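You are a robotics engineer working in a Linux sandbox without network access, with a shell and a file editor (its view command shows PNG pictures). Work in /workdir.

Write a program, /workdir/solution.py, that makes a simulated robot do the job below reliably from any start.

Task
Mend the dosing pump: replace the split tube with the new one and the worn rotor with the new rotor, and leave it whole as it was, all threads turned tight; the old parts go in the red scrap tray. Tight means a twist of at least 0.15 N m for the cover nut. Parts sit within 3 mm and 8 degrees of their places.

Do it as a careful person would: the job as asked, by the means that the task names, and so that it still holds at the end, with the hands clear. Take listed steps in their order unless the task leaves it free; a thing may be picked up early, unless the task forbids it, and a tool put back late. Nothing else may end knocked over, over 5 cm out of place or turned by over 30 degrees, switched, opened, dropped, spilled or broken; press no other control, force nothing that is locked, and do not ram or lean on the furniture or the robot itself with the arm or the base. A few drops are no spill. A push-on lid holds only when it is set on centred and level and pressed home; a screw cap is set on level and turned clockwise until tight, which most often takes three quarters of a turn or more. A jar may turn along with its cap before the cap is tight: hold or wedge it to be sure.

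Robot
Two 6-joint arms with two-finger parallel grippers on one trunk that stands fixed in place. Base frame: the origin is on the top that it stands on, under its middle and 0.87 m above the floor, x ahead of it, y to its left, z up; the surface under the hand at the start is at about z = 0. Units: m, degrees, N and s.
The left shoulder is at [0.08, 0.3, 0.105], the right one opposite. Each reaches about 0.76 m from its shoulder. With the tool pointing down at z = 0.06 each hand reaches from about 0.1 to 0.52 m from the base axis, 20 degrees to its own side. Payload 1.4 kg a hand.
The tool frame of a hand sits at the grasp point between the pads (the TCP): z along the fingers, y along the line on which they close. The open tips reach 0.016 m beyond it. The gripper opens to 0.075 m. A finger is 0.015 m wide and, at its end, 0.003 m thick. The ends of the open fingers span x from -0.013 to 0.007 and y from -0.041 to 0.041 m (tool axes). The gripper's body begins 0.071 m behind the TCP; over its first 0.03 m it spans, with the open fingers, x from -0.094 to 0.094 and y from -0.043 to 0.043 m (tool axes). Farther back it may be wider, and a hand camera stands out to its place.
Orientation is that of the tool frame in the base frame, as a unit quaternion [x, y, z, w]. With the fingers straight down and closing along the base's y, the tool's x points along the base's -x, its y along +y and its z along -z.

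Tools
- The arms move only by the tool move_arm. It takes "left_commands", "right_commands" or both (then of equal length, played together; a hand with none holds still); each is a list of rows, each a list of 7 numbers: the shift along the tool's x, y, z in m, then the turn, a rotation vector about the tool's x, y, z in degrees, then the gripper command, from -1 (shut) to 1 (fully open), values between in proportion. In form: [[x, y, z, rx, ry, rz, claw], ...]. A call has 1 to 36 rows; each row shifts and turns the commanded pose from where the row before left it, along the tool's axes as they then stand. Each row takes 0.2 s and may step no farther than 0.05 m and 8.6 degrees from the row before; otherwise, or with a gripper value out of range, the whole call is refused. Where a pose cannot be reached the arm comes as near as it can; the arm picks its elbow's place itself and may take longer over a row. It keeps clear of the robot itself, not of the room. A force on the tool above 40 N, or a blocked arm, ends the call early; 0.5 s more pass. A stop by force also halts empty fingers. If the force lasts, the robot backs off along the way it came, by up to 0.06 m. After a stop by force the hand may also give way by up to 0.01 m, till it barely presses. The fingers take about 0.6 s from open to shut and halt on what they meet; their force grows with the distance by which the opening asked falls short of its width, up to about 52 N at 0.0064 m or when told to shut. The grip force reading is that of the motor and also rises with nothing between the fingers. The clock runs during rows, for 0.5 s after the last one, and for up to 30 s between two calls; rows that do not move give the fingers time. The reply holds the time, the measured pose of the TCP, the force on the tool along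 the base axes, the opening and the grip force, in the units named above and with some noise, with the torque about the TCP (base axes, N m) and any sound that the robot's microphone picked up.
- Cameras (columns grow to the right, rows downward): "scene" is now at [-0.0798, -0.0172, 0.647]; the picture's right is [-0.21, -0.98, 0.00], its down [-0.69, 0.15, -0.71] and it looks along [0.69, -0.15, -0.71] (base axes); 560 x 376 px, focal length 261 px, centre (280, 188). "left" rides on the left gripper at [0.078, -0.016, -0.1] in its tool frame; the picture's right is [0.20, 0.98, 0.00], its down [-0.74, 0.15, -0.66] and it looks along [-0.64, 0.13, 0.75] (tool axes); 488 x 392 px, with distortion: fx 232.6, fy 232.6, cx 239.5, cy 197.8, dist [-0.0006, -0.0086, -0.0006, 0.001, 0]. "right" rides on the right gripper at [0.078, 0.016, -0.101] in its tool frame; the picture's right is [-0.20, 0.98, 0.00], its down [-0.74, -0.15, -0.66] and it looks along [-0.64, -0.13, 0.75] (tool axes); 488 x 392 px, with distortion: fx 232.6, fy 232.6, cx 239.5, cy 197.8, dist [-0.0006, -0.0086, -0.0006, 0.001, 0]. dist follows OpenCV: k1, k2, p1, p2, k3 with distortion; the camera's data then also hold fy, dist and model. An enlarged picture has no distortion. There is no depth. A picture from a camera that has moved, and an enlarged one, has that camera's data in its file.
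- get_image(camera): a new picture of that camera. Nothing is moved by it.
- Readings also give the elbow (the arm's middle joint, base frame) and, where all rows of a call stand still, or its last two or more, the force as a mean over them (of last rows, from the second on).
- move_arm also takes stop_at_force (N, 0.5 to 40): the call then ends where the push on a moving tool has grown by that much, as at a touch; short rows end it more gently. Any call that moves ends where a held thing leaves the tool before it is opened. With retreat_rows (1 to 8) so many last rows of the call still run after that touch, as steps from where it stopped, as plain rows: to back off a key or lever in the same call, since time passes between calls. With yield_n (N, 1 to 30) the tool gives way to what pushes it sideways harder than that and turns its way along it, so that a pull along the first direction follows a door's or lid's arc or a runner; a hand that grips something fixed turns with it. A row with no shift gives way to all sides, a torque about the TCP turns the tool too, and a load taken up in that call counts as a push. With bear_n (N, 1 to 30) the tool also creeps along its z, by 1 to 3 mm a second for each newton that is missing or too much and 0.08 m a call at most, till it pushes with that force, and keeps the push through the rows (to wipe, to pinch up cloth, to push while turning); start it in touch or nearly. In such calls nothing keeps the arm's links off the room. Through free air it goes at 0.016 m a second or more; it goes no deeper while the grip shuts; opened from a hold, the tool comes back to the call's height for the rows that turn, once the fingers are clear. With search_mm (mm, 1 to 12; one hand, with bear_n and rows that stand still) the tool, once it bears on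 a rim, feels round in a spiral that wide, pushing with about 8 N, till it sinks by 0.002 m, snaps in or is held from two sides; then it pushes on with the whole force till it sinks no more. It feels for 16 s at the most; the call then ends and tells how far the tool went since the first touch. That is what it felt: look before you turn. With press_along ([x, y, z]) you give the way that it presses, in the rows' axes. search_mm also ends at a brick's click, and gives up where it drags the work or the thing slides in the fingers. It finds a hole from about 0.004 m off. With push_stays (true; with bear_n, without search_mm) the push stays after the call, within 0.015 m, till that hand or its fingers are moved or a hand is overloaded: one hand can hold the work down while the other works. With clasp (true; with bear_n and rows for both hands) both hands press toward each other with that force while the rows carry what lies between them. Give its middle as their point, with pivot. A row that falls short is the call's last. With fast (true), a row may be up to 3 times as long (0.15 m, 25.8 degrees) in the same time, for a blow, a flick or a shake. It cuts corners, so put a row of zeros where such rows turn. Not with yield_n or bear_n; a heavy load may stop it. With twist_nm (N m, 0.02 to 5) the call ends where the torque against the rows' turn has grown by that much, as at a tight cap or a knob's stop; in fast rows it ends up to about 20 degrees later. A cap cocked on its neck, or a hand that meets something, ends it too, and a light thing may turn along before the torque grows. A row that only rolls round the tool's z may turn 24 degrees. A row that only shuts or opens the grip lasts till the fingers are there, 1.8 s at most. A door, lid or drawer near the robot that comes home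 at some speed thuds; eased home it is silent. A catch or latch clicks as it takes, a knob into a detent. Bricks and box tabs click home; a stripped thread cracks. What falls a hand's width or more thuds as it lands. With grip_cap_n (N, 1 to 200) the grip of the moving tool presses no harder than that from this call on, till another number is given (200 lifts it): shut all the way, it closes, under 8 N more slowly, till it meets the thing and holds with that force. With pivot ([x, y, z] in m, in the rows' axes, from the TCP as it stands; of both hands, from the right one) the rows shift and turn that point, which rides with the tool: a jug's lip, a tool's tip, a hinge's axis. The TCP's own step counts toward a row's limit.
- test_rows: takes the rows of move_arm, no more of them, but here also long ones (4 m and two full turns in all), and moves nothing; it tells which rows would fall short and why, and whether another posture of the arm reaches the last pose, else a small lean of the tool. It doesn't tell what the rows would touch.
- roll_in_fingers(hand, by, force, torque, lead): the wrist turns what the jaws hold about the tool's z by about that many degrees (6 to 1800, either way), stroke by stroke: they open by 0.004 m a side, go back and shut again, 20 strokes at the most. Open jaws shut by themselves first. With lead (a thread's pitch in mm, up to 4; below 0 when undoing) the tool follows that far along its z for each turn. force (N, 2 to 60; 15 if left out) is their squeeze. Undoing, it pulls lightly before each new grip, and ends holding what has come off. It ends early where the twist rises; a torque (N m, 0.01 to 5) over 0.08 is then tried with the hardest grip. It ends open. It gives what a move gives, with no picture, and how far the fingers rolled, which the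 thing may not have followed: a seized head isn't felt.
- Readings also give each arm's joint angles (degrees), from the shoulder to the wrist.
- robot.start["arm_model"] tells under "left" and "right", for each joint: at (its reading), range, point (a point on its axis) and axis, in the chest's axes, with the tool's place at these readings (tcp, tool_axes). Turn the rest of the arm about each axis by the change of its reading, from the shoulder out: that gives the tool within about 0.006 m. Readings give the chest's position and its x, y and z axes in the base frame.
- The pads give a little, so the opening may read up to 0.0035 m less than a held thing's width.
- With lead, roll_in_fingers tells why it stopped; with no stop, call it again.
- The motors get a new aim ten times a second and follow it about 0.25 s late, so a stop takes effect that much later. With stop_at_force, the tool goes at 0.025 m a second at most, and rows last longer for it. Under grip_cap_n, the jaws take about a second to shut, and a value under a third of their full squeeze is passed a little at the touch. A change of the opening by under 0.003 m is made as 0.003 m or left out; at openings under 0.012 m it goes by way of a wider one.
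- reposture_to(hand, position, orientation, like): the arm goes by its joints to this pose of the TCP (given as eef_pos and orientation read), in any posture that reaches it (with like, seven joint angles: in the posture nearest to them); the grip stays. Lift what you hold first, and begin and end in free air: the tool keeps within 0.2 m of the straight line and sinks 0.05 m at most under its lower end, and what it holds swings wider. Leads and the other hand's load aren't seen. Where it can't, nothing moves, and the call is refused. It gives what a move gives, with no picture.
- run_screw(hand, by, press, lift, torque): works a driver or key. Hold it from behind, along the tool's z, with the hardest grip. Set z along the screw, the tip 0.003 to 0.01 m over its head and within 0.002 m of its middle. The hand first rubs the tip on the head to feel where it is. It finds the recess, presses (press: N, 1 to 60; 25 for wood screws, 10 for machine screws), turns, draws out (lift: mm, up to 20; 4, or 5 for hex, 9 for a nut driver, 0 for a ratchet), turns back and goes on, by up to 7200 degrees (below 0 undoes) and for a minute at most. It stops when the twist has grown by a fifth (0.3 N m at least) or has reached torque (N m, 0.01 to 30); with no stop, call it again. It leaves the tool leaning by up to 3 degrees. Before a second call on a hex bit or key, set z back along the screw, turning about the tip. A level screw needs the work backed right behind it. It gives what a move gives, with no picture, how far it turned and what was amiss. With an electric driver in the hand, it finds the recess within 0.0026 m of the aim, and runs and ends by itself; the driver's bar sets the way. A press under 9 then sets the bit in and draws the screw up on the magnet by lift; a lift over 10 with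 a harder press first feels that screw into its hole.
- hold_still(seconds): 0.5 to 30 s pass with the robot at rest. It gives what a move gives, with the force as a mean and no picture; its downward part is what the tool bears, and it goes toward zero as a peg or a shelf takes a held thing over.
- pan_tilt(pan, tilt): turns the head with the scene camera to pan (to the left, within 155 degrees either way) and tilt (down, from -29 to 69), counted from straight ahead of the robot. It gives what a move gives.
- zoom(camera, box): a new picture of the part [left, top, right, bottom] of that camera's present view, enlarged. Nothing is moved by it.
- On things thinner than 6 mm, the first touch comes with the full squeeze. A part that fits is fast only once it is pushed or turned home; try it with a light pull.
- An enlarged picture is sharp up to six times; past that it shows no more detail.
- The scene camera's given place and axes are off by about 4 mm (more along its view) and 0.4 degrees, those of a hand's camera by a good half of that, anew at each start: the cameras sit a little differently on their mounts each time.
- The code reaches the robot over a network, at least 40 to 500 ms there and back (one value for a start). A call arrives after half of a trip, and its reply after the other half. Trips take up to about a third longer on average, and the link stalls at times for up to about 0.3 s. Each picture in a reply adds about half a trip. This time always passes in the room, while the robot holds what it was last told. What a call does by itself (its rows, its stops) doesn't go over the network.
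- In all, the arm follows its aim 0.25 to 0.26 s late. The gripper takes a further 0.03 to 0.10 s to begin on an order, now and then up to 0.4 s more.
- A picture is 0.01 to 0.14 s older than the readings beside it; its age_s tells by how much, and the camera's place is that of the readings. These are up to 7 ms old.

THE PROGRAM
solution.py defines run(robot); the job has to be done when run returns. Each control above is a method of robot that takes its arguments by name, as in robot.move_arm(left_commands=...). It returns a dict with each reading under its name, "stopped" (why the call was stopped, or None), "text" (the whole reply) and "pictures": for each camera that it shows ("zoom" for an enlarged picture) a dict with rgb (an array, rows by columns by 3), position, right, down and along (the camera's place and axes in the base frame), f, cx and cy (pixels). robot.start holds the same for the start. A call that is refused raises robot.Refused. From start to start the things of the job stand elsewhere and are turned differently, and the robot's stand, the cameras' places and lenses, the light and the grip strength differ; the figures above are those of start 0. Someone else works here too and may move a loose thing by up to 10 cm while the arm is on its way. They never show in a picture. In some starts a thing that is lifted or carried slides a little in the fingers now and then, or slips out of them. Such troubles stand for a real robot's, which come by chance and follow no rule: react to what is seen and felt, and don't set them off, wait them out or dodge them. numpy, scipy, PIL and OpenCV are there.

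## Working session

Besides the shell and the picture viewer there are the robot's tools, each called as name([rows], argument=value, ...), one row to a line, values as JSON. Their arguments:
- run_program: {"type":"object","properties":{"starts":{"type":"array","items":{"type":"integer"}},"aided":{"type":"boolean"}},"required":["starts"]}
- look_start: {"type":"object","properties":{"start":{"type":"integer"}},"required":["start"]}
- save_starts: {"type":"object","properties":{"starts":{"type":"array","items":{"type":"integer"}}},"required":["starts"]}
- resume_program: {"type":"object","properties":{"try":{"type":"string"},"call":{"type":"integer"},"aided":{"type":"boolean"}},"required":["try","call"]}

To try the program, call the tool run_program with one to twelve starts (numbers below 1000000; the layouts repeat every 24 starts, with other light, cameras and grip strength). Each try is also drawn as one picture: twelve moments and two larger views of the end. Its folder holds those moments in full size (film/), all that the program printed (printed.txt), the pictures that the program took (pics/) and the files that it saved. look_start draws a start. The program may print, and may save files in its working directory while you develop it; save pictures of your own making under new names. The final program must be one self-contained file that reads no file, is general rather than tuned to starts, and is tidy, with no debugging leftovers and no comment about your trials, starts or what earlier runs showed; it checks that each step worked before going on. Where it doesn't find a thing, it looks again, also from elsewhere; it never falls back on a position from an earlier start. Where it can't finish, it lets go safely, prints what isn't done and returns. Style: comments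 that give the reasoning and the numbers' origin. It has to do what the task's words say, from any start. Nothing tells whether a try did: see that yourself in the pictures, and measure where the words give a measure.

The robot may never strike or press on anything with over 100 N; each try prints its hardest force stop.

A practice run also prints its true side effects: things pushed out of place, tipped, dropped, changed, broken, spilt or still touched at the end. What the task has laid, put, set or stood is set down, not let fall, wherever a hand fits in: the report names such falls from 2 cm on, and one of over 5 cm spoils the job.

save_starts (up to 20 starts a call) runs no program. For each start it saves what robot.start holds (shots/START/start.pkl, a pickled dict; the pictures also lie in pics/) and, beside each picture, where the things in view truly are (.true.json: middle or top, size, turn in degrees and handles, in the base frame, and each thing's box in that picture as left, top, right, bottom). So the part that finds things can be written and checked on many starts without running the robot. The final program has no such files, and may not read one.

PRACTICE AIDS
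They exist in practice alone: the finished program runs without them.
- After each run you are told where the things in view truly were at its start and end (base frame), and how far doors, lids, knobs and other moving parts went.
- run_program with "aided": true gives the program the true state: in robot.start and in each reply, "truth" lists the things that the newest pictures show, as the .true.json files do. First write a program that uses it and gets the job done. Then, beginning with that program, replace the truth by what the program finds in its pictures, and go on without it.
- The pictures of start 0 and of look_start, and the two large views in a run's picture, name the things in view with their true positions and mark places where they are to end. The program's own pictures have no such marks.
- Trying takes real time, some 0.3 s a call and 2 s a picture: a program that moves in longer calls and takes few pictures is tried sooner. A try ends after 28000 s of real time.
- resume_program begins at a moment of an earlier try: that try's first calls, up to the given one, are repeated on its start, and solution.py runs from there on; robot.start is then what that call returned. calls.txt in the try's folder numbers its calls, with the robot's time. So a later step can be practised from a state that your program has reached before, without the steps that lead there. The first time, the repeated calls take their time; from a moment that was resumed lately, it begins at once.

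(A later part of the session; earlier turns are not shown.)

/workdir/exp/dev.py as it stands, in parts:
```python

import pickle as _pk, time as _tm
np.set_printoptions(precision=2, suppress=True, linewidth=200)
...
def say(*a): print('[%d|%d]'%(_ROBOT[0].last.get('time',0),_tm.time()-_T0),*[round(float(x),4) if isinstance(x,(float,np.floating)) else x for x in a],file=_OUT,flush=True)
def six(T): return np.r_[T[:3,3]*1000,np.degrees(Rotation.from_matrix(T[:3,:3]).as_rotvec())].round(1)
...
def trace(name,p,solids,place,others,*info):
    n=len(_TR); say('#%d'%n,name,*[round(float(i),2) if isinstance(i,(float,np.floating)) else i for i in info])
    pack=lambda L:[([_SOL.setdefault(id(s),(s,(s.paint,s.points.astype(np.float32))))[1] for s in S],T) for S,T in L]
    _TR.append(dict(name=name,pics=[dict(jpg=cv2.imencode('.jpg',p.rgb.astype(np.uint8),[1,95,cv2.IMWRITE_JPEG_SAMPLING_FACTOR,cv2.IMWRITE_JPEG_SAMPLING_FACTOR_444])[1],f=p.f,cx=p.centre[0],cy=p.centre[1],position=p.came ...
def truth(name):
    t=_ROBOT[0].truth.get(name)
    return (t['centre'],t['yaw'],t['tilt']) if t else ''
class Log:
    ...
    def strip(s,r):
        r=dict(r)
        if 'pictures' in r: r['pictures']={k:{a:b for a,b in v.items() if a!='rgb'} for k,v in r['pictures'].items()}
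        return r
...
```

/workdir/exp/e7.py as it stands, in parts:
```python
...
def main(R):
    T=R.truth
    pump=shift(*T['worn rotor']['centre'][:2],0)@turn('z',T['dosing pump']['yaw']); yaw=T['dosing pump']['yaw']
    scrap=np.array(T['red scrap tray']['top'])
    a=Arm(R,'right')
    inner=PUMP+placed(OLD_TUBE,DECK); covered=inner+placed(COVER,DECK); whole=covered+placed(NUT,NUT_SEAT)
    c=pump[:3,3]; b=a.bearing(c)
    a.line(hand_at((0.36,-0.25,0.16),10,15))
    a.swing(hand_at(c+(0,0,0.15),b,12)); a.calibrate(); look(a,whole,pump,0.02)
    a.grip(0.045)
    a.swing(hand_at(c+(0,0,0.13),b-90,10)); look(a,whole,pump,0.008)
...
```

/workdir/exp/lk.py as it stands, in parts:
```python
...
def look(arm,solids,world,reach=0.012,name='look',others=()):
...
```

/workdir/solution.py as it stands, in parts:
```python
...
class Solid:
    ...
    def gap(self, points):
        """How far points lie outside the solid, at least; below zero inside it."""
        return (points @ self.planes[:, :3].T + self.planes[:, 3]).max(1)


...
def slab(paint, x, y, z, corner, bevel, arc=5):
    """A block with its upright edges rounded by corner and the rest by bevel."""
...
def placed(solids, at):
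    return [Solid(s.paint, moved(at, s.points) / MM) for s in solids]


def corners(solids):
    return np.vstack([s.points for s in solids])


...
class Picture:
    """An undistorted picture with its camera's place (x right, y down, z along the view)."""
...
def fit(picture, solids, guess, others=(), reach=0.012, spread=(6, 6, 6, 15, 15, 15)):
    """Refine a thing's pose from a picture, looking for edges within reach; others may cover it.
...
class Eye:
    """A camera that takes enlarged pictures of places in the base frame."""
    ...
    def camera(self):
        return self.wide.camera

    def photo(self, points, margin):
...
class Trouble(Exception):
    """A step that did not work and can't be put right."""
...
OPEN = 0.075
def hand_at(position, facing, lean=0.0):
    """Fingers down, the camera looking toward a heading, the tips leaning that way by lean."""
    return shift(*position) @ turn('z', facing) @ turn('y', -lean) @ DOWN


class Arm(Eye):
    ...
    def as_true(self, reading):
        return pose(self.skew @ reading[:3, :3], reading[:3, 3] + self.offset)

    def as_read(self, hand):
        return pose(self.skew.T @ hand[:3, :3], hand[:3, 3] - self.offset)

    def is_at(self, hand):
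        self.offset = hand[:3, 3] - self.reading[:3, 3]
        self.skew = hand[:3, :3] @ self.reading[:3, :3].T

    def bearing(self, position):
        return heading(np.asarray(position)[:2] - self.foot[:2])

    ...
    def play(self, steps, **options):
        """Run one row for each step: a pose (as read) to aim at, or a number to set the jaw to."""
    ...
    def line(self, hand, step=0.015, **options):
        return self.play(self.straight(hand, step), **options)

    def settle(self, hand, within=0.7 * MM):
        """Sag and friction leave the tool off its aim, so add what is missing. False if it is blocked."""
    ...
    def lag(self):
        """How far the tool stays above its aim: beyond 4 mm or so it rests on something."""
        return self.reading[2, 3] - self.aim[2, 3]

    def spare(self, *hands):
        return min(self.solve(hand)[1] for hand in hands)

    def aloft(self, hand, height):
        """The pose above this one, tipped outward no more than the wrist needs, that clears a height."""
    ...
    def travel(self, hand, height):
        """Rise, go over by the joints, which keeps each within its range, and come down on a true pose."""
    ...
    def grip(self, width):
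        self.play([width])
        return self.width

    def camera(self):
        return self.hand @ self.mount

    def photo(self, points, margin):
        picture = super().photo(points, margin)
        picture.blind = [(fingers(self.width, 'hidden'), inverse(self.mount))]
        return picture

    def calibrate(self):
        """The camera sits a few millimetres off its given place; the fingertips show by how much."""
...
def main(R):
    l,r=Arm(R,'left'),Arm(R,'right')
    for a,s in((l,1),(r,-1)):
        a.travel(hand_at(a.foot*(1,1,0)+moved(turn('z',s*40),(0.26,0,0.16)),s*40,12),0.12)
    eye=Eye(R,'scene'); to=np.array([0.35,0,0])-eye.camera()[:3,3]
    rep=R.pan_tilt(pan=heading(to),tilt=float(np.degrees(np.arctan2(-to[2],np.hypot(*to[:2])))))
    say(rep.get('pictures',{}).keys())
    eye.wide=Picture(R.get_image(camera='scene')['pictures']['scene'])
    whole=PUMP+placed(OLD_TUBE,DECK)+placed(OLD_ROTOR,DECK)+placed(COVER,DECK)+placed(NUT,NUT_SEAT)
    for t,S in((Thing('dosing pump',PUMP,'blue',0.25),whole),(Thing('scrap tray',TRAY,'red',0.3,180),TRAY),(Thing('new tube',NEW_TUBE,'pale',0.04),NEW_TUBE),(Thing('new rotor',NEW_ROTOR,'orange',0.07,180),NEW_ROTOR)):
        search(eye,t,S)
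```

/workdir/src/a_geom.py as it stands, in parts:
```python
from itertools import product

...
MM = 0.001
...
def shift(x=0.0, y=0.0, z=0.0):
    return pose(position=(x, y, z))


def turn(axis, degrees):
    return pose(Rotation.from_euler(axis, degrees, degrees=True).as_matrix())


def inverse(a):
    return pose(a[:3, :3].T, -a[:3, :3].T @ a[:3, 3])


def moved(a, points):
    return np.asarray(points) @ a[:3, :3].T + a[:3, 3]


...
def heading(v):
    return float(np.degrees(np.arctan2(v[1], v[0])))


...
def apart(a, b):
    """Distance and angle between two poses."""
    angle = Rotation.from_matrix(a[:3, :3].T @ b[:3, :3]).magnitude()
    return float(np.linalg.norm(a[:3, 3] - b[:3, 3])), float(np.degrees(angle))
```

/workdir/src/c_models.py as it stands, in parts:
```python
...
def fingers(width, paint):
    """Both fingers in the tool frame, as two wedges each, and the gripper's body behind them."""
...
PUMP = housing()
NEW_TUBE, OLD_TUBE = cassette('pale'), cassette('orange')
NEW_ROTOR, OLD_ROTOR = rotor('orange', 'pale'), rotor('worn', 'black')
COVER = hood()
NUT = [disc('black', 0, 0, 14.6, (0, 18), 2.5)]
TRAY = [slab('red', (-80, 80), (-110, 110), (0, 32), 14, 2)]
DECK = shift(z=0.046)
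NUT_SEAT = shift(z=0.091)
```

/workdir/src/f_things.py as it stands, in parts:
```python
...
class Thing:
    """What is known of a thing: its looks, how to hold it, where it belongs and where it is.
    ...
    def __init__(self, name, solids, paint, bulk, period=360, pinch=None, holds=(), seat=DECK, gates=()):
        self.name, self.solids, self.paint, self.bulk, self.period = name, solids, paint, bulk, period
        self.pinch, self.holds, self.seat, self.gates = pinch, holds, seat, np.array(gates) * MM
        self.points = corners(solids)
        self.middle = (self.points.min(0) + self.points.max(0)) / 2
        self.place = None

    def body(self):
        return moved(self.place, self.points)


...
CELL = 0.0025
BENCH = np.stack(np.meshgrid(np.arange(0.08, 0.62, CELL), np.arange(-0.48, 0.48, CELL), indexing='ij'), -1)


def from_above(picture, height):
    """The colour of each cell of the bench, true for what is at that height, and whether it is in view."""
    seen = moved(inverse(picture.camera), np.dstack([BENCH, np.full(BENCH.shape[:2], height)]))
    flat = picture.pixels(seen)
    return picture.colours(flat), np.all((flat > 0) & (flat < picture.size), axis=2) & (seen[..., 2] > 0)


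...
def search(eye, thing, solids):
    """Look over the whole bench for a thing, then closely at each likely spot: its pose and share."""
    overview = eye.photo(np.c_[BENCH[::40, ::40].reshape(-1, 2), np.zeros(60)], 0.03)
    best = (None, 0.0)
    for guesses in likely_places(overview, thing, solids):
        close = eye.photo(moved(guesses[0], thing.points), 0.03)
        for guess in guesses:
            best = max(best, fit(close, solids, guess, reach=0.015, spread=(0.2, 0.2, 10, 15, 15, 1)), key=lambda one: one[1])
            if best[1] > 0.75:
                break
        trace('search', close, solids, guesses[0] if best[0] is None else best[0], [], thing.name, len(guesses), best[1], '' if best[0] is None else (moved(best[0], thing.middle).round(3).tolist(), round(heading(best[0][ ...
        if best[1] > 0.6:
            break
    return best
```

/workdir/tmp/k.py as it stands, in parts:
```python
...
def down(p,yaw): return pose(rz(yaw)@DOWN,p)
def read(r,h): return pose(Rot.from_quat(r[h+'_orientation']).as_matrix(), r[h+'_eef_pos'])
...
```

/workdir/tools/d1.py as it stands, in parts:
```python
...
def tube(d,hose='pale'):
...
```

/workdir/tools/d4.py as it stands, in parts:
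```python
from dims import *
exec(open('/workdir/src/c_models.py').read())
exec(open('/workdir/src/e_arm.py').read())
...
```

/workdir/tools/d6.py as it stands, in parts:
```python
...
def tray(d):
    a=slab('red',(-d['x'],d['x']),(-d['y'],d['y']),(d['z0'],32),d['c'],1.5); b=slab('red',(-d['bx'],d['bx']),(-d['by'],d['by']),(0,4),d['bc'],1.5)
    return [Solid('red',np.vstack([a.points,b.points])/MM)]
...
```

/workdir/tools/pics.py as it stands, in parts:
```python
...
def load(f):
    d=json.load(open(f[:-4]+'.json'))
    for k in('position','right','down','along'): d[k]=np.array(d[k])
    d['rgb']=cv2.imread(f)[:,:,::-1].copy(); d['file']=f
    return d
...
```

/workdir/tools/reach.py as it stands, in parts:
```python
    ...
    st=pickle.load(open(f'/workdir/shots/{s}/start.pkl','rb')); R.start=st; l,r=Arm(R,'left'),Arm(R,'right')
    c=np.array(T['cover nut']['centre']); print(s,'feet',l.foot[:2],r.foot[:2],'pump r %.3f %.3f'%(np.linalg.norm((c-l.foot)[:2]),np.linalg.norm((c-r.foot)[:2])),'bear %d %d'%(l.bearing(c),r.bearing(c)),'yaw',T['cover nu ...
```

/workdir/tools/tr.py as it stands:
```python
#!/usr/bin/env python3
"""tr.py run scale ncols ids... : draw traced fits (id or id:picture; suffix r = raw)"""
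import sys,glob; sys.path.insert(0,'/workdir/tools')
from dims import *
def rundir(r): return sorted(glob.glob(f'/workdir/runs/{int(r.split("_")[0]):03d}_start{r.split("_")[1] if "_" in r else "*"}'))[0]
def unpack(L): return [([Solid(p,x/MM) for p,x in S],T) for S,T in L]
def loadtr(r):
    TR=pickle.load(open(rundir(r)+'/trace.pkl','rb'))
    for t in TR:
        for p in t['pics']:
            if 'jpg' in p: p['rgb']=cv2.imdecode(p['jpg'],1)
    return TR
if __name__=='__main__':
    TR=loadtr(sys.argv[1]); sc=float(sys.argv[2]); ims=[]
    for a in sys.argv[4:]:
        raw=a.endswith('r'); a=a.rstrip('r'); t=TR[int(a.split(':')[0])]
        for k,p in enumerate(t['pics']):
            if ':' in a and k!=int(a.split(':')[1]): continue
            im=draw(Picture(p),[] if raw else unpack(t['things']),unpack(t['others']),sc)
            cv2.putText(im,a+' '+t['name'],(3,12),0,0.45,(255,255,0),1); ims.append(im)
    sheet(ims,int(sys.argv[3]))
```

View /workdir/tmp/m.png

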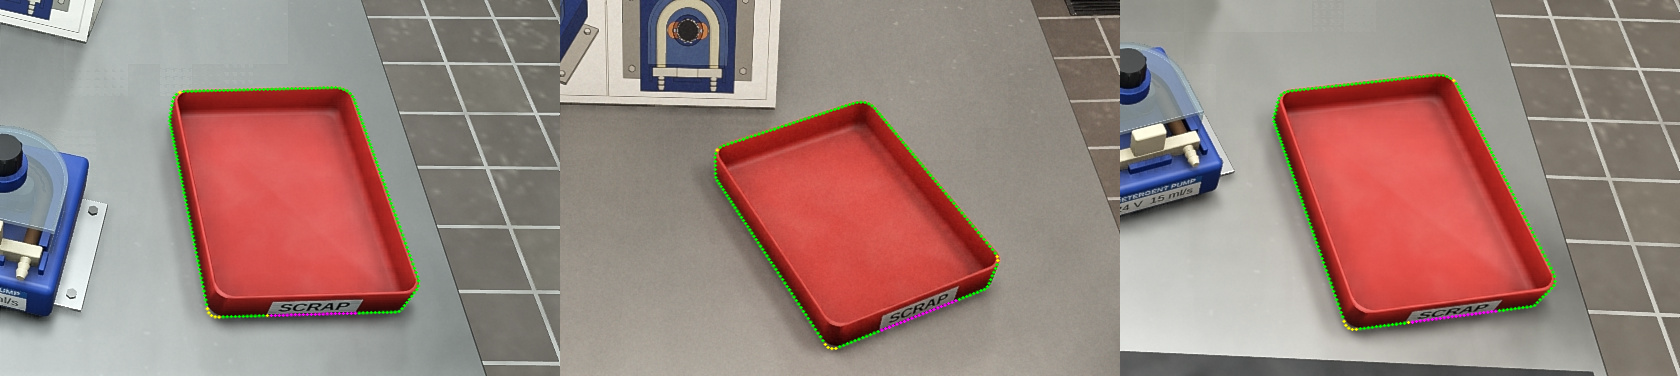

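```bash
cd /workdir && python3 - <<'E'
s=open('src/c_models.py').read()
s=s.replace("TRAY = [slab('red', (-80, 80), (-110, 110), (0, 32), 14, 2)]","""TRAY = [Solid('red', corners([slab('', (-80, 80), (-108.5, 108.5), (28, 32), 13, 1.5),
                              slab('', (-77, 77), (-106.5, 106.5), (0, 4), 6, 1.5)]) / MM)]""")
open('src/c_models.py','w').write(s)
E
cat > src/g_job.py <<'E'


# ----------------------------------------------------------------------------------------------
# The job.
# ----------------------------------------------------------------------------------------------

class Missed(Exception):
    """A step went wrong in a way that a fresh look at that thing, if one is named, and a new try can mend."""

    def __init__(self, thing=None):
        super().__init__()
        self.thing = thing


PINCH = 0.008  # the pads hold a thing this far beyond the TCP
STUD_TOP = 0.102
LEANS = (0, 6, 12, 18, 24, 30, -8, -16)
# Points on the gripper's body and on its camera, in the tool frame.
BULK = np.array([*product((-45, 0, 45), range(-90, 91, 30), (-68,)), *product((60, 96), (-35, 0, 35), (-80, -125))]) * MM


def grasp_of(thing, facing, lean):
    """The hand's pose in the thing's frame."""
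    return hand_at(np.array(thing.pinch) * MM, facing, lean) @ shift(z=-PINCH)


class Job:
    def __init__(self, robot):
        self.robot = robot
        self.head = Eye(robot, 'scene')
        self.right, self.left = self.arms = Arm(robot, 'right'), Arm(robot, 'left')
        by_tab = dict(pinch=(0, -51.5, 27), holds=((0, 11), (180, 11), (90, 26), (270, 26)), gates=(62, 16))
        by_hub = dict(period=180, pinch=(0, 0, 17), holds=((0, 20), (180, 20)), gates=(61, 25))
        self.pump = Thing('dosing pump', PUMP, 'blue', 0.25)
        self.tray = Thing('scrap tray', TRAY, 'red', 0.3, period=180)
        self.new_tube = Thing('new tube', NEW_TUBE, 'pale', 0.04, **by_tab)
        self.old_tube = Thing('split tube', OLD_TUBE, 'orange', 0.04, **by_tab)
        self.new_rotor = Thing('new rotor', NEW_ROTOR, 'orange', 0.07, **by_hub)
        self.old_rotor = Thing('worn rotor', OLD_ROTOR, 'black', 0.07, **by_hub)
        self.cover = Thing('pump cover', COVER, 'blue', 0.06, pinch=(0, 0, 41.5), gates=(62, 33, 16),
                           holds=[(90 + turned, 38) for turned in sorted(range(-160, 181, 20), key=abs)])
        self.nut = Thing('cover nut', NUT, 'black', 0.05, period=10, pinch=(0, 0, 11), seat=NUT_SEAT, gates=(15,),
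                         holds=[(facing, 29) for facing in range(0, 360, 20)])
        self.things = (self.pump, self.tray, self.new_tube, self.old_tube, self.new_rotor, self.old_rotor, self.cover,
                       self.nut)
        self.fitted = {thing: thing.seat for thing in (self.old_tube, self.old_rotor, self.cover, self.nut)}
        self.ready = set()

    # Looking ----------------------------------------------------------------------------------

    def assembly(self):
        return PUMP + [solid for thing, seat in self.fitted.items() for solid in placed(thing.solids, seat)]

    def where(self, thing):
        return self.pump.place @ self.fitted[thing] if thing in self.fitted else thing.place

    def loose(self, *but):
        """The things that lie on the bench, as far as they have been found."""
        return [thing for thing in self.things if thing.place is not None and thing not in self.fitted
                and thing not in (*but, self.right.load, self.left.load)]

    def park(self, arm):
        """Beside the bench, out of the head's view and of the other arm's way."""
        facing = 40 * np.sign(arm.foot[1])
        rest = hand_at(arm.foot * (1, 1, 0) + moved(turn('z', facing), (0.26, 0, 0.16)), facing, 12)
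        if apart(arm.hand, rest)[0] > 0.03:
            arm.travel(rest, 0.12)

    def find(self, thing):
        for arm in self.arms:
            self.park(arm)
        place, share = search(self.head, thing, self.assembly() if thing is self.pump else thing.solids)
        if share < 0.5:
            raise Trouble('the %s is not to be found' % thing.name)
        thing.place = place

    def sight_pump(self, arm, reach):
        """Learn from the pump where the hand truly is."""
        solids = self.assembly()
        picture = arm.photo(moved(self.pump.place, corners(solids)), reach)
        others = [(arm.load.solids, arm.hand @ arm.hold)] if arm.load else []
        for reach in (reach, 0.03):
            place, share = fit(picture, solids, self.pump.place, others, reach)
            if share > 0.6:
                break
        trace('pump', picture, solids, place, others, share, six(inverse(self.pump.place) @ place))
        if share < 0.5:
            raise Missed(self.pump)
        arm.is_at(self.pump.place @ inverse(place) @ arm.hand)

    def sight(self, arm, thing, reach):
        """Renew where a thing is for this hand."""
        if thing in self.fitted:
            return self.sight_pump(arm, reach)
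        picture = arm.photo(thing.body(), reach)
        others = [(arm.load.solids, arm.hand @ arm.hold)] if arm.load else []
        place, share = fit(picture, thing.solids, thing.place, others, reach, spread=(0.7, 0.7, 8, 15, 15, 4))
        trace('sight', picture, thing.solids, place, others, thing.name, share, six(inverse(thing.place) @ place))
        if share < 0.5:
            raise Missed(thing)
        thing.place = place

    def sight_load(self, arm):
        """Renew how the thing sits in the fingers."""
        thing, guess = arm.load, arm.hand @ arm.hold
        picture = arm.photo(moved(guess, thing.points), 0.008)
        others = [(self.assembly(), self.pump.place)]
        for reach in (0.004, 0.015):
            place, share = fit(picture, thing.solids, guess, others, reach, spread=(1, 1, 1, 2, 2, 2))
            if share > 0.6:
                break
        trace('load', picture, thing.solids, place, others, thing.name, share, six(inverse(guess) @ place))
        if share > 0.45:
            arm.hold = inverse(arm.hand) @ place

    def get_ready(self, arm):
        """Clear the way for an arm; the first time, it also checks its camera and its readings."""
        self.park(self.left if arm is self.right else self.right)
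        if arm in self.ready:
            return
        axis = self.pump.place[:3, 3]
        for aside in (0, 35, -35):
            arm.travel(arm.aloft(hand_at(axis, arm.bearing(axis) + aside), 0.14), 0.135)
            if arm.calibrate():
                break
        self.sight_pump(arm, 0.03)
        self.ready.add(arm)

    def free_spots(self, thing):
        """Places on the bare bench with room for a thing, the best first."""
        for arm in self.arms:
            self.park(arm)
        rgb, shown = from_above(self.head.photo(OVERVIEW, 0.03), 0)
        logs = np.log(cv2.medianBlur(rgb.astype(np.uint8), 7).astype(np.float32) + 8)
        rough = cv2.morphologyEx(logs, cv2.MORPH_GRADIENT, np.ones((3, 3), np.uint8)).max(2) > 0.12
        bare = np.uint8(shown & ~rough & (np.abs(BENCH[..., 1]) < 0.35))
        for other in self.loose(thing):
            cells = (other.body()[:, 1::-1] - BENCH[0, 0, ::-1]) / CELL
            cv2.fillConvexPoly(bare, cv2.convexHull(cells.astype(np.int32)), 0)
        room = cv2.distanceTransform(np.pad(bare, 1), cv2.DIST_L2, 5)[1:-1, 1:-1] * CELL
        room -= np.linalg.norm((thing.points - thing.middle)[:, :2], axis=1).max()
        dark = logs.mean(2) < np.median(logs.mean(2)[BENCH[..., 0] > 0.25]) - 0.5
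        to_pump = np.linalg.norm(BENCH - self.pump.place[:2, 3], axis=2)
        to_foot = np.linalg.norm(BENCH - self.right.foot[:2], axis=2)
        cost = np.abs(to_pump - 0.19) + np.abs(to_foot - 0.3) - 5 * np.minimum(room, 0.03) + dark * (1 if thing.paint == 'black' else 0.1)
        cost[room < 0.004] = np.inf
        spots = []
        while len(spots) < 25 and np.isfinite(cost.min()):
            spots.append(BENCH[np.unravel_index(cost.argmin(), cost.shape)])
            cost[np.linalg.norm(BENCH - spots[-1], axis=2) < 0.04] = np.inf
        say('spots', thing.name, np.array(spots[:4]).round(3).tolist())
        yaw = heading(self.where(thing)[:3, 0])
        return [shift(*spot) @ turn('z', yaw + turned) @ shift(*-thing.middle[:2])
                for spot in spots for turned in sorted(range(-150, 181, 30), key=abs)]

    def scrap_spots(self, thing):
        """Places on the scrap tray's floor (150 x 208 mm, 4 mm up), those with most room round them first."""
        others = [moved(inverse(self.tray.place), other.body())[:, :2] for other in self.loose(thing, self.tray, self.pump)]
        spots = []
        for x, y, yaw in product((-0.03, 0, 0.03), np.arange(-0.075, 0.076, 0.015), range(0, 360, 30)):
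            spot = shift(x, y, 0.004) @ turn('z', yaw) @ shift(*-thing.middle[:2])
            rim = cv2.convexHull(moved(spot, thing.points)[:, :2].astype(np.float32))
            room = ((0.075, 0.104) - np.abs(rim[:, 0])).min()
            for point in np.vstack([*others, (1, 1)])[::15]:
                room = min(room, -cv2.pointPolygonTest(rim, tuple(map(float, point)), True))
            # The rotor goes first, and to one end, which leaves room for the tube.
            if room > 0.006 and (thing is self.old_tube or abs(y) > 0.055):
                spots.append((room, self.tray.place @ spot))
        return [spot for _, spot in sorted(spots, key=lambda one: -one[0])]

    # Planning ---------------------------------------------------------------------------------

    def headroom(self, thing, place):
        """How far a thing has to go straight up from a place: off the stud, or over the tray's rim."""
        if np.linalg.norm((place - self.pump.place)[:2, 3]) < 0.02:
            return max(STUD_TOP + 0.006 - place[2, 3], 0.01)
        return 0.045

    def serves(self, arm, thing, place, grasp):
        """Whether an arm can take or leave a thing there with that grasp, and touch nothing else."""
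        hand = place @ grasp
        if arm.spare(hand, shift(z=self.headroom(thing, place)) @ hand) < 4:
            return False
        points = moved(hand, BULK)
        return points[:, 2].min() > 0.02 and all(
            other.hull.gap(moved(inverse(self.where(other)), points)).min() > 0.004
            for other in (*self.loose(thing), *self.fitted) if other is not thing)

    def plan(self, thing, place, goals, leans=LEANS):
        """The arm, grasp, width and goal with which the hand leans least; None if there is none."""
        arms = sorted(self.arms, key=lambda arm: np.linalg.norm((place[:3, 3] + goals[0][:3, 3]) / 2 - arm.foot))
        for count, arm, lean, (facing, width) in product((12, len(goals)), arms, leans, thing.holds):
            grasp = grasp_of(thing, facing, lean)
            if self.serves(arm, thing, place, grasp):
                for goal in goals[:count]:
                    if self.serves(arm, thing, goal, grasp):
                        say('plan', thing.name, arm.name, facing, lean, six(goal))
                        return arm, grasp, width * MM, goal
        return None

    # Taking and leaving -----------------------------------------------------------------------

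    def reach_round(self, arm, thing, grasp, width):
        """Bring the open fingers round a thing, looking again on the way down."""
        start = self.where(thing)
        over = shift(z=max(self.headroom(thing, start), 0.03)) @ start @ grasp
        arm.grip(min(OPEN, width + 0.02))
        if not arm.travel(over, 0.12):
            raise Missed(thing)
        self.sight(arm, thing, 0.025)
        if apart(start, self.where(thing))[0] > 0.03:
            raise Missed()
        for height in (thing.points[:, 2].max() - thing.pinch[2] * MM + 0.012, 0):
            if not arm.settle(shift(z=height) @ self.where(thing) @ grasp):
                raise Missed(thing)
            self.sight(arm, thing, 0.004)
        arm.settle(self.where(thing) @ grasp)

    def take(self, arm, thing, width):
        if abs(arm.grip(0) - width) > 0.004:
            raise Missed(thing)
        thing.place = self.where(thing)
        self.fitted.pop(thing, None)
        arm.load, arm.hold, arm.bite = thing, inverse(arm.hand) @ thing.place, arm.width
        arm.hold[1, 3] -= moved(arm.hold, np.array(thing.pinch) * MM)[1]  # the fingers centre what they close on

    def lift(self, arm):
        thing = arm.load
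        arm.line(shift(z=self.headroom(thing, thing.place)) @ arm.as_true(arm.aim), step=0.006)
        say('lifted', thing.name, arm.lag(), arm.width, truth(thing.name))
        self.check_load(arm)

    def check_load(self, arm):
        if arm.width < arm.bite - 0.004:
            thing, arm.load = arm.load, None
            say('LOST', thing.name, truth(thing.name))
            raise Missed(thing)

    def let_go(self, arm):
        thing, arm.load = arm.load, None
        thing.place = arm.hand @ arm.hold
        arm.grip(min(OPEN, arm.bite + 0.016))
        arm.line(shift(z=max(self.headroom(thing, thing.place), 0.03)) @ arm.hand, step=0.01)

    def carry(self, arm, hand):
        arrived = arm.travel(hand, 0.112)
        self.check_load(arm)
        if not arrived:
            raise Missed()

    def set_down(self, arm, goal, base=None):
        """Lower the load by feel; base is the thing that it goes into, which gets a last look."""
        thing = arm.load
        self.carry(arm, shift(z=0.045) @ goal @ inverse(arm.hold))
        self.sight_load(arm)
        if base:
            within = inverse(base.place) @ goal
            self.sight(arm, base, 0.025)
            goal = base.place @ within
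        arm.settle(shift(z=0.012) @ goal @ inverse(arm.hold), 0.0015)
        for depth in np.arange(0, 0.025, 0.006):
            arm.line(shift(z=-depth) @ goal @ inverse(arm.hold), step=0.004)
            say('down', depth, arm.lag(), arm.force)
            if arm.lag() > 0.005:
                break
        self.check_load(arm)
        arm.line(shift(z=arm.lag() - 0.002) @ arm.as_true(arm.aim))
        self.let_go(arm)
        self.sight(arm, thing, 0.008)
        say('set', thing.name, six(inverse(goal) @ thing.place), truth(thing.name))

    # Fitting parts ----------------------------------------------------------------------------

    def over_seat(self, arm, seat, height):
        return self.pump.place @ shift(z=height) @ seat @ inverse(arm.hold)

    def off_seat(self, arm, seat):
        return inverse(self.pump.place @ seat) @ arm.hand @ arm.hold

    def line_up(self, arm, seat, height):
        for reach in (0.012, 0.004, 0.004, 0.004):
            self.check_load(arm)
            self.sight_pump(arm, reach)
            self.sight_load(arm)
            distance, angle = apart(self.off_seat(arm, seat), shift(z=height))
            say('line up', height, six(self.off_seat(arm, seat)))
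            arm.settle(self.over_seat(arm, seat, height), 0.5 * MM)
            if distance < 0.0015 and angle < 1:
                break

    def sink(self, arm, seat, height, beyond=0.0):
        """Go down to a height above the seat, feeling round if the part catches. True if it got there."""
        for width in (0.003, 0.005, None):
            arm.line(self.over_seat(arm, seat, height - beyond), step=0.004)
            self.check_load(arm)
            level = self.off_seat(arm, seat)[2, 3]
            say('sink', height, six(self.off_seat(arm, seat)), arm.lag(), arm.force)
            if level < height + 0.0035:
                return True
            if width:
                arm.line(self.over_seat(arm, seat, level - 0.005))
                arm.play([arm.as_read(self.over_seat(arm, shift(*width * k * np.array([np.cos(19 * k), np.sin(19 * k)]))
                                                     @ turn('z', 600 * width * k * np.sin(31 * k)) @ seat, level - 0.005))
                          for k in np.linspace(0, 1, 34)])
        return False

    def insert(self, arm, goal):
        thing, seat = arm.load, inverse(self.pump.place) @ goal
        self.carry(arm, self.over_seat(arm, seat, thing.gates[0] + 0.003))
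        for _ in range(3):
            for gate, below in zip(thing.gates, [*thing.gates[1:], 0.0]):
                self.line_up(arm, seat, gate)
                if not self.sink(arm, seat, below, 0.0 if below else 0.006):
                    break
            else:
                self.sight_pump(arm, 0.004)
                self.sight_load(arm)
                say('pressed', six(self.off_seat(arm, seat)))
                distance, angle = apart(self.off_seat(arm, seat), np.eye(4))
                if distance < 0.0025 and angle < 4:
                    arm.line(shift(z=arm.lag() - 0.002) @ arm.as_true(arm.aim))
                    self.let_go(arm)
                    self.fitted[thing] = seat
                    self.sight_pump(arm, 0.004)
                    say('fitted', thing.name, truth(thing.name), truth('dosing pump'))
                    return
            arm.line(self.over_seat(arm, seat, thing.gates[0]), step=0.006)
        raise Trouble('the %s does not go in' % thing.name)

    # The nut ----------------------------------------------------------------------------------

    def on_nut(self, facing, lean, height):
        return self.pump.place @ NUT_SEAT @ shift(z=height) @ grasp_of(self.nut, facing, lean)

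    def stroke(self, arm):
        """The lean, and the headings in anticlockwise order, of the longest turn that the wrist allows."""
        ahead = arm.bearing(self.pump.place[:3, 3]) - heading(self.pump.place[:3, 0])
        options = []
        for lean in range(0, 26, 5):
            ways = [list(takewhile(lambda facing: arm.spare(self.on_nut(facing, lean, 0.02)) > 4,
                                   ahead + side * np.arange(4, 120, 8))) for side in (-1, 1)]
            options.append((lean, ways[0][::-1] + ways[1]))
        return max(options, key=lambda option: len(option[1]) - option[0] / 5)

    def swing_back(self, arm, facings, lean, height):
        arm.play([0.044] + [arm.as_read(self.on_nut(facing, lean, height)) for facing in [*facings[::3], facings[-1]]],
                 fast=True)

    def comes_off(self, arm):
        """Pull by 10 mm, which the soft arm turns into about 7 N: a nut on its thread doesn't follow."""
        here, level = arm.as_true(arm.aim), arm.reading[2, 3]
        arm.line(shift(z=0.01 + arm.lag()) @ here, step=0.007)
        say('pull', arm.reading[2, 3] - level, arm.width, truth('cover nut'), truth('dosing pump'))
        if arm.reading[2, 3] - level > 0.005:
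            return True
        arm.line(here)
        return False

    def unscrew(self, arm):
        lean, facings = self.stroke(arm)
        say('stroke', lean, len(facings))
        self.reach_round(arm, self.nut, grasp_of(self.nut, facings[0], lean), 0.029)
        height = 0.0
        for count in range(30):
            if abs(arm.grip(0) - 0.029) > 0.004:
                raise Missed(self.pump)
            height += (facings[-1] - facings[0]) / 360 * MM
            arm.play([arm.as_read(self.on_nut(facing, lean, height + 0.001)) for facing in facings])
            if self.comes_off(arm):
                self.fitted.pop(self.nut)
                arm.load, arm.hold, arm.bite = self.nut, inverse(grasp_of(self.nut, facings[-1], lean)), arm.width
                arm.line(self.on_nut(facings[-1], lean, 0.02))
                return
            self.fitted[self.nut] = NUT_SEAT @ shift(z=height)
            self.swing_back(arm, facings[::-1], lean, height)
            if count % 3 == 0:
                self.sight_pump(arm, 0.004)
            arm.settle(self.on_nut(facings[0], lean, height), 0.001)
        raise Trouble('the nut does not come off')

    def screw_on(self, arm, goal):
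        lean, facings = self.stroke(arm)
        seats = [NUT_SEAT @ turn('z', facing - heading(inverse(arm.hold)[:3, 1]) + 90) for facing in facings[::-1]]
        seats = list(takewhile(lambda seat: arm.spare(self.over_seat(arm, seat, 0.018)) > 3,
                               dropwhile(lambda seat: arm.spare(self.over_seat(arm, seat, 0.018)) <= 3, seats)))
        self.carry(arm, self.over_seat(arm, seats[0], 0.018))
        for _ in range(4):
            self.line_up(arm, seats[0], 0.015)
            self.sink(arm, seats[0], 0.006, 0.005)
            self.sight_pump(arm, 0.004)
            self.sight_load(arm)
            say('on stud', six(self.off_seat(arm, seats[0])))
            arm.play([arm.as_read(self.over_seat(arm, seat, 0.001)) for seat in seats], twist_nm=0.3)
            say('turned', six(self.off_seat(arm, seats[0])), arm.reply[arm.name + '_wrist_torque'])
            if not self.comes_off(arm):
                break
            self.carry(arm, self.over_seat(arm, seats[0], 0.018))
        else:
            raise Trouble('the nut does not catch its thread')
        arm.load, height = None, 0.006
        for count in range(30):
            self.fitted[self.nut] = NUT_SEAT @ shift(z=height)
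            self.swing_back(arm, facings, lean, height)
            if count % 3 == 0:
                self.sight_pump(arm, 0.004)
            arm.settle(self.on_nut(facings[-1], lean, height), 0.001)
            arm.grip(0)
            height = max(0.0, height - (facings[-1] - facings[0]) / 360 * MM)
            reply = arm.play([arm.as_read(self.on_nut(facing, lean, height - 0.001)) for facing in facings[::-1]], twist_nm=0.3)
            say('tighten', count, reply[arm.name + '_wrist_torque'], arm.width, truth('cover nut'), truth('dosing pump'))
            if reply['stopped']:
                break
        arm.grip(0.044)
        arm.line(shift(z=0.025) @ arm.hand)
        self.sight_pump(arm, 0.004)

    # The steps --------------------------------------------------------------------------------

    def move(self, thing, goals, finish, leans=LEANS):
        for _ in range(8):
            try:
                if thing.place is None and thing not in self.fitted:
                    self.find(thing)
                aims = goals()
                plan, leave = self.plan(thing, self.where(thing), aims, leans), finish
                if plan is None:
                    stops = [stop for stop in self.free_spots(thing)[:96] if self.plan(thing, stop, aims, leans)]
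                    plan, leave = stops and self.plan(thing, self.where(thing), stops), self.set_down
                if not plan:
                    raise Trouble('the %s is out of reach' % thing.name)
                arm, grasp, width, goal = plan
                self.get_ready(arm)
                self.reach_round(arm, thing, grasp, width)
                self.take(arm, thing, width)
                self.lift(arm)
                leave(arm, goal)
                if leave is finish:
                    return
            except Missed as missed:
                say('MISSED', missed.thing and missed.thing.name, sys.exc_info()[2].tb_next.tb_lineno)
                if any(arm.load for arm in self.arms):
                    raise Trouble('missed with a load')
                if missed.thing:
                    self.find(self.pump if missed.thing in self.fitted else missed.thing)
        raise Trouble('the %s could not be moved' % thing.name)

    def work(self):
        toward = np.array([*BENCH.mean((0, 1)), 0]) - self.head.camera()[:3, 3]
        self.robot.pan_tilt(pan=heading(toward), tilt=heading((np.hypot(*toward[:2]), -toward[2])))
        self.head.wide = Picture(self.robot.get_image(camera='scene')['pictures']['scene'])
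        for thing in (self.pump, self.tray, self.new_tube, self.new_rotor):
            self.find(thing)
        arm = self.right
        spots = self.free_spots(self.nut)
        self.get_ready(arm)
        self.unscrew(arm)
        self.set_down(arm, next(spot for spot in spots if self.serves(arm, self.nut, spot, inverse(arm.hold))))
        self.move(self.cover, lambda: self.free_spots(self.cover), self.set_down)
        for thing in (self.old_rotor, self.old_tube):
            self.move(thing, lambda: self.scrap_spots(thing), lambda arm, goal: self.set_down(arm, goal, self.tray))
        for thing in (self.new_tube, self.new_rotor, self.cover):
            self.move(thing, lambda: [self.pump.place @ DECK @ turn('z', yaw) for yaw in range(0, 360, thing.period)], self.insert)
        self.move(self.nut, lambda: [self.pump.place @ NUT_SEAT @ turn('z', yaw) for yaw in range(0, 360, 20)], self.screw_on,
                  [self.stroke(arm)[0]])
        for arm in self.arms:
            self.park(arm)
E
python3 - <<'E'
s=open('/workdir/src/f_things.py').read()
s=s.replace("        self.place = None\n","        self.hull = Solid('', self.points / MM)\n        self.place = None\n")
s=s.replace("""indexing='ij'), -1)
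""","""indexing='ij'), -1)
OVERVIEW = [(x, y, 0) for x, y in product(BENCH[[0, -1], 0, 0], BENCH[0, [0, -1], 1])]
""").replace("eye.photo(np.c_[BENCH[::40, ::40].reshape(-1, 2), np.zeros(60)], 0.03)","eye.photo(OVERVIEW, 0.03)")
open('/workdir/src/f_things.py','w').write(s)
s=open('/workdir/src/a_geom.py').read().replace("from itertools import product","from itertools import dropwhile, product, takewhile")
open('/workdir/src/a_geom.py','w').write(s)
s=open('/workdir/exp/dev.py').read().replace("import pickle as _pk","import sys, pickle as _pk")
open('/workdir/exp/dev.py','w').write(s)
E
cat > exp/main.py <<'E'
def main(R):
    Job(R).work()
E
cat > tools/mk.sh <<'E'
#!/bin/sh
cd /workdir; cat src/[a-g]_*.py exp/dev.py "${@:-exp/main.py}" > solution.py; python3 -c "import ast;ast.parse(open('solution.py').read())"
E
tools/mk.sh
```

```text
(no output)
```

run_program(starts=[8,1], aided=true)

```text
start 8: the program crashed; ended at 182 s after 108 calls; force stops 0; side effects: none; picture: runs/012_start8/film.png
truly, at the start (base frame, m): dosing pump middle [0.279, -0.047, 0.051], turned -79.0 degrees; new tube middle [0.417, 0.203, 0.021], turned -135.0 degrees; new rotor middle [0.291, 0.249, 0.016], turned -109.0 degrees; pump cover middle [0.289, -0.045, 0.069], turned -79.0 degrees; cover nut middle [0.285, -0.046, 0.1], turned -79.0 degrees; split tube middle [0.269, -0.049, 0.063], turned -79.0 degrees; worn rotor middle [0.285, -0.046, 0.058], turned -79.0 degrees; red scrap tray top [0.432, -0.296, 0.004], turned -91.0 degrees; scrap tray middle [0.432, -0.296, 0.016], turned -91.0 degrees; spares tray middle [0.358, 0.22, 0.006], turned -91.0 degrees; pump leaflet middle [0.7, 0.027, 0.133], turned -96.0 degrees
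truly, at the end (base frame, m): dosing pump middle [0.274, -0.045, 0.051], turned -82.0 degrees; new tube middle [0.417, 0.203, 0.021], turned -135.0 degrees; new rotor middle [0.291, 0.249, 0.016], turned -109.0 degrees; cover nut middle [0.097, 0.0, 0.009], turned -32.0 degrees; red scrap tray top [0.432, -0.296, 0.004], turned -91.0 degrees; spares tray middle [0.358, 0.22, 0.006], turned -91.0 degrees; scrap tray middle [0.432, -0.296, 0.016], turned -91.0 degrees
Traceback (most recent call last):
  File "solution.py", line 1210, in run
    try: main(R)
         ~~~~^^^
  File "solution.py", line 1216, in main
    Job(R).work()
    ~~~~~~~~~~~^^
  File "solution.py", line 1165, in work
    self.set_down(arm, next(spot for spot in spots if self.serves(arm, self.nut, spot, inverse(arm.hold))))
    ~~~~~~~~~~~~~^^^^^^^^^^^^^^^^^^^^^^^^^^^^^^^^^^^^^^^^^^^^^^^^^^^^^^^^^^^^^^^^^^^^^^^^^^^^^^^^^^^^^^^^^^
  File "solution.py", line 977, in set_down
    self.sight(arm, thing, 0.008)
    ~~~~~~~~~~^^^^^^^^^^^^^^^^^^^
  File "solution.py", line 808, in sight
    raise Missed(thing)
<run_path>.Missed

start 1: the program crashed; ended at 255 s after 171 calls; force stops 0; side effects: none; picture: runs/012_start1/film.png
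truly, at the start (base frame, m): dosing pump middle [0.364, -0.018, 0.051], turned -105.0 degrees; new tube middle [0.391, 0.214, 0.021], turned 144.0 degrees; new rotor middle [0.268, 0.255, 0.016], turned -53.0 degrees; pump cover middle [0.374, -0.02, 0.069], turned -105.0 degrees; cover nut middle [0.37, -0.019, 0.1], turned -105.0 degrees; split tube middle [0.354, -0.015, 0.063], turned -105.0 degrees; worn rotor middle [0.37, -0.019, 0.058], turned -105.0 degrees; red scrap tray top [0.399, -0.257, 0.004], turned -88.0 degrees; scrap tray middle [0.399, -0.257, 0.016], turned -88.0 degrees; spares tray middle [0.381, 0.252, 0.006], turned -97.0 degrees; pump leaflet middle [0.753, 0.066, 0.133], turned -108.0 degrees
truly, at the end (base frame, m): dosing pump middle [0.364, -0.018, 0.051], turned -105.0 degrees; new tube middle [0.391, 0.214, 0.021], turned 144.0 degrees; new rotor middle [0.268, 0.255, 0.016], turned -53.0 degrees; pump cover middle [0.374, -0.02, 0.069], turned -105.0 degrees; cover nut middle [0.143, -0.012, 0.009], turned 20.0 degrees; split tube middle [0.354, -0.015, 0.063], turned -105.0 degrees; worn rotor middle [0.37, -0.019, 0.058], turned -105.0 degrees; spares tray middle [0.381, 0.252, 0.006], turned -97.0 degrees; scrap tray middle [0.399, -0.257, 0.016], turned -88.0 degrees
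Traceback (most recent call last):
  File "solution.py", line 1210, in run
    try: main(R)
         ~~~~^^^
  File "solution.py", line 1216, in main
    Job(R).work()
    ~~~~~~~~~~~^^
  File "solution.py", line 1165, in work
    self.set_down(arm, next(spot for spot in spots if self.serves(arm, self.nut, spot, inverse(arm.hold))))
    ~~~~~~~~~~~~~^^^^^^^^^^^^^^^^^^^^^^^^^^^^^^^^^^^^^^^^^^^^^^^^^^^^^^^^^^^^^^^^^^^^^^^^^^^^^^^^^^^^^^^^^^
  File "solution.py", line 977, in set_down
    self.sight(arm, thing, 0.008)
    ~~~~~~~~~~^^^^^^^^^^^^^^^^^^^
  File "solution.py", line 808, in sight
    raise Missed(thing)
<run_path>.Missed
```

```bash
cd /workdir && wc -l src/*; cat > tools/o.sh <<'E'
#!/bin/sh
# o.sh run start [grep pattern] [width]
grep -E "${3:-.}" /workdir/runs/$(printf %03d $1)_start$2/out.txt | grep -v "^  File\|^    \|^Traceback" | sed -E 's/ +/ /g; s/\[ /[/g; s/^\[([0-9]+)\|[0-9]+\]/\1/' | cut -c1-${4:-150}
E
chmod +x tools/o.sh; tools/o.sh 12 8; tools/o.sh 12 1 "search|spots|stroke|real|STOP"; cd tools; python3 tr.py 12_8 0.8 4 0 4 5 8 9 12 13 14
```

```text
   59 src/a_geom.py
   71 src/b_solids.py
   72 src/c_models.py
  230 src/d_fit.py
  191 src/e_arm.py
   85 src/f_things.py
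  466 src/g_job.py
 1174 total
6 #0 search dosing pump 1 0.86 ([0.283, -0.045, 0.05], -79) ([0.279, -0.047, 0.051], -79.0, 0)
6 #1 search scrap tray 18 0.86 ([0.432, -0.291, 0.02], 88) ([0.432, -0.296, 0.016], -91.0, 0)
6 #2 search new tube 11 0.93 ([0.422, 0.206, 0.021], -135) ([0.417, 0.203, 0.021], -135.0, 0)
6 #3 search new rotor 8 0.87 ([0.297, 0.252, 0.014], 71) ([0.291, 0.249, 0.016], -109.0, 0)
6 spots cover nut [[0.115, -0.005], [0.34, -0.165], [0.115, 0.035], [0.27, -0.232]]
15 #4 calibrate 0.95 [0.2 0.3 -0.1]
15 #5 pump 0.8 [12.7 -4.8 1.2 -1.8 -1.1 1.6]
15 stroke 5 29
22 #6 pump 0.9 [-1.8 -4.4 -0.9 -0.7 -0.2 0. ]
26 #7 pump 0.89 [-1.5 -1.4 -0.1 -0. -0. 0.3]
31 #8 pump 0.84 [0.5 -0.2 0.4 -0.1 -0.1 -0.1]
41 pull 0.0006 0.0286 ([0.284, -0.046, 0.101], 145.0, 0) ([0.278, -0.047, 0.051], -79.0, 0)
45 #9 pump 0.83 [-1.2 -0.4 -0.3 0. 0.3 -0.6]
56 pull 0.0006 0.0279 ([0.283, -0.046, 0.101], 9.0, 0) ([0.277, -0.047, 0.051], -80.0, 0)
68 pull 0.0002 0.0281 ([0.283, -0.046, 0.102], -129.0, 0) ([0.277, -0.047, 0.051], -80.0, 0)
82 pull 0.0012 0.0286 ([0.283, -0.045, 0.103], 94.0, 0) ([0.277, -0.046, 0.051], -80.0, 0)
86 #10 pump 0.83 [-0.1 -1.5 0.3 -0.1 -0.2 -1.1]
96 pull 0.0003 0.0288 ([0.282, -0.045, 0.103], -43.0, 0) ([0.276, -0.046, 0.051], -81.0, 0)
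109 pull 0.0001 0.0287 ([0.282, -0.045, 0.104], 178.0, 0) ([0.276, -0.046, 0.051], -81.0, 0)
121 pull 0.0005 0.0286 ([0.282, -0.045, 0.105], 36.0, 0) ([0.276, -0.046, 0.051], -81.0, 0)
125 #11 pump 0.86 [-0.6 -1. -0.3 -0.1 -0.2 -0.5]
138 pull 0.0003 0.0281 ([0.281, -0.045, 0.105], -104.0, 0) ([0.276, -0.046, 0.051], -81.0, 0)
152 pull 0.0009 0.0279 ([0.281, -0.044, 0.106], 118.0, 1) ([0.275, -0.045, 0.051], -82.0, 0)
166 pull 0.0087 0.0283 ([0.279, -0.045, 0.115], -19.0, 2) ([0.274, -0.045, 0.051], -82.0, 0)
171 #12 load cover nut 0.4 [-0. -0. -0.7 -0.1 0.1 0. ]
173 call 98 move_arm right hand out of reach, approached as far as the arm can: row 3 (row 3: the arm would meet the robot's body; short by 0.011 m an
174 call 99 move_arm right hand out of reach, approached as far as the arm can: row 1 (row 1: the arm would meet the robot's body; short by 0.009 m an
174 call 100 move_arm right hand out of reach, approached as far as the arm can: row 1 (row 1: the arm would meet the robot's body; short by 0.004 m a
174 down 0.0 0.0 [1.3 0.1 1. ]
175 call 101 move_arm right hand out of reach, approached as far as the arm can: row 1 (row 1: the arm would meet the robot's body; short by 0.004 m a
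175 down 0.006 0.0 [2. 0.5 1. ]
176 call 102 move_arm right hand out of reach, approached as far as the arm can: row 1 (row 1: the arm would meet the robot's body; short by 0.004 m a
176 down 0.012 0.0 [1. 0.1 2.6]
177 call 103 move_arm right hand out of reach, approached as far as the arm can: row 1 (row 1: the arm would meet the robot's body; short by 0.004 m a
177 down 0.018 0.0 [0.8 0. 2.2]
178 call 104 move_arm right hand out of reach, approached as far as the arm can: row 1 (row 1: the arm would meet the robot's body; short by 0.004 m a
178 down 0.024 0.0 [1.1 0.3 1.8]
181 #13 sight cover nut 0.15 [6.8 3.2 -0.7 0. 0. 1. ]
181 Traceback (most recent call last):
<run_path>.Missed
181 real 275 cpu 11
6 #0 search dosing pump 4 0.89 ([0.372, -0.015, 0.051], -105) ([0.364, -0.018, 0.051], -105.0, 0)
6 #1 search scrap tray 16 0.86 ([0.404, -0.252, 0.019], 92) ([0.399, -0.257, 0.016], -88.0, 0)
6 #2 search new tube 9 0.98 ([0.401, 0.218, 0.022], 144) ([0.391, 0.214, 0.021], 144.0, 0)
6 #3 search new rotor 8 0.9 ([0.278, 0.257, 0.015], 126) ([0.268, 0.255, 0.016], -53.0, 0)
6 spots cover nut [[0.16, -0.017], [0.308, -0.132], [0.255, -0.16], [0.255, -0.097]]
17 stroke 20 16
255 real 398 cpu 11Traceback (most recent call last):
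  File "/workdir/tools/tr.py", line 16, in <module>
    raw=a.endswith('r'); a=a.rstrip('r'); t=TR[int(a.split(':')[0])]
                                            ~~^^^^^^^^^^^^^^^^^^^^^^
IndexError: list index out of range
```

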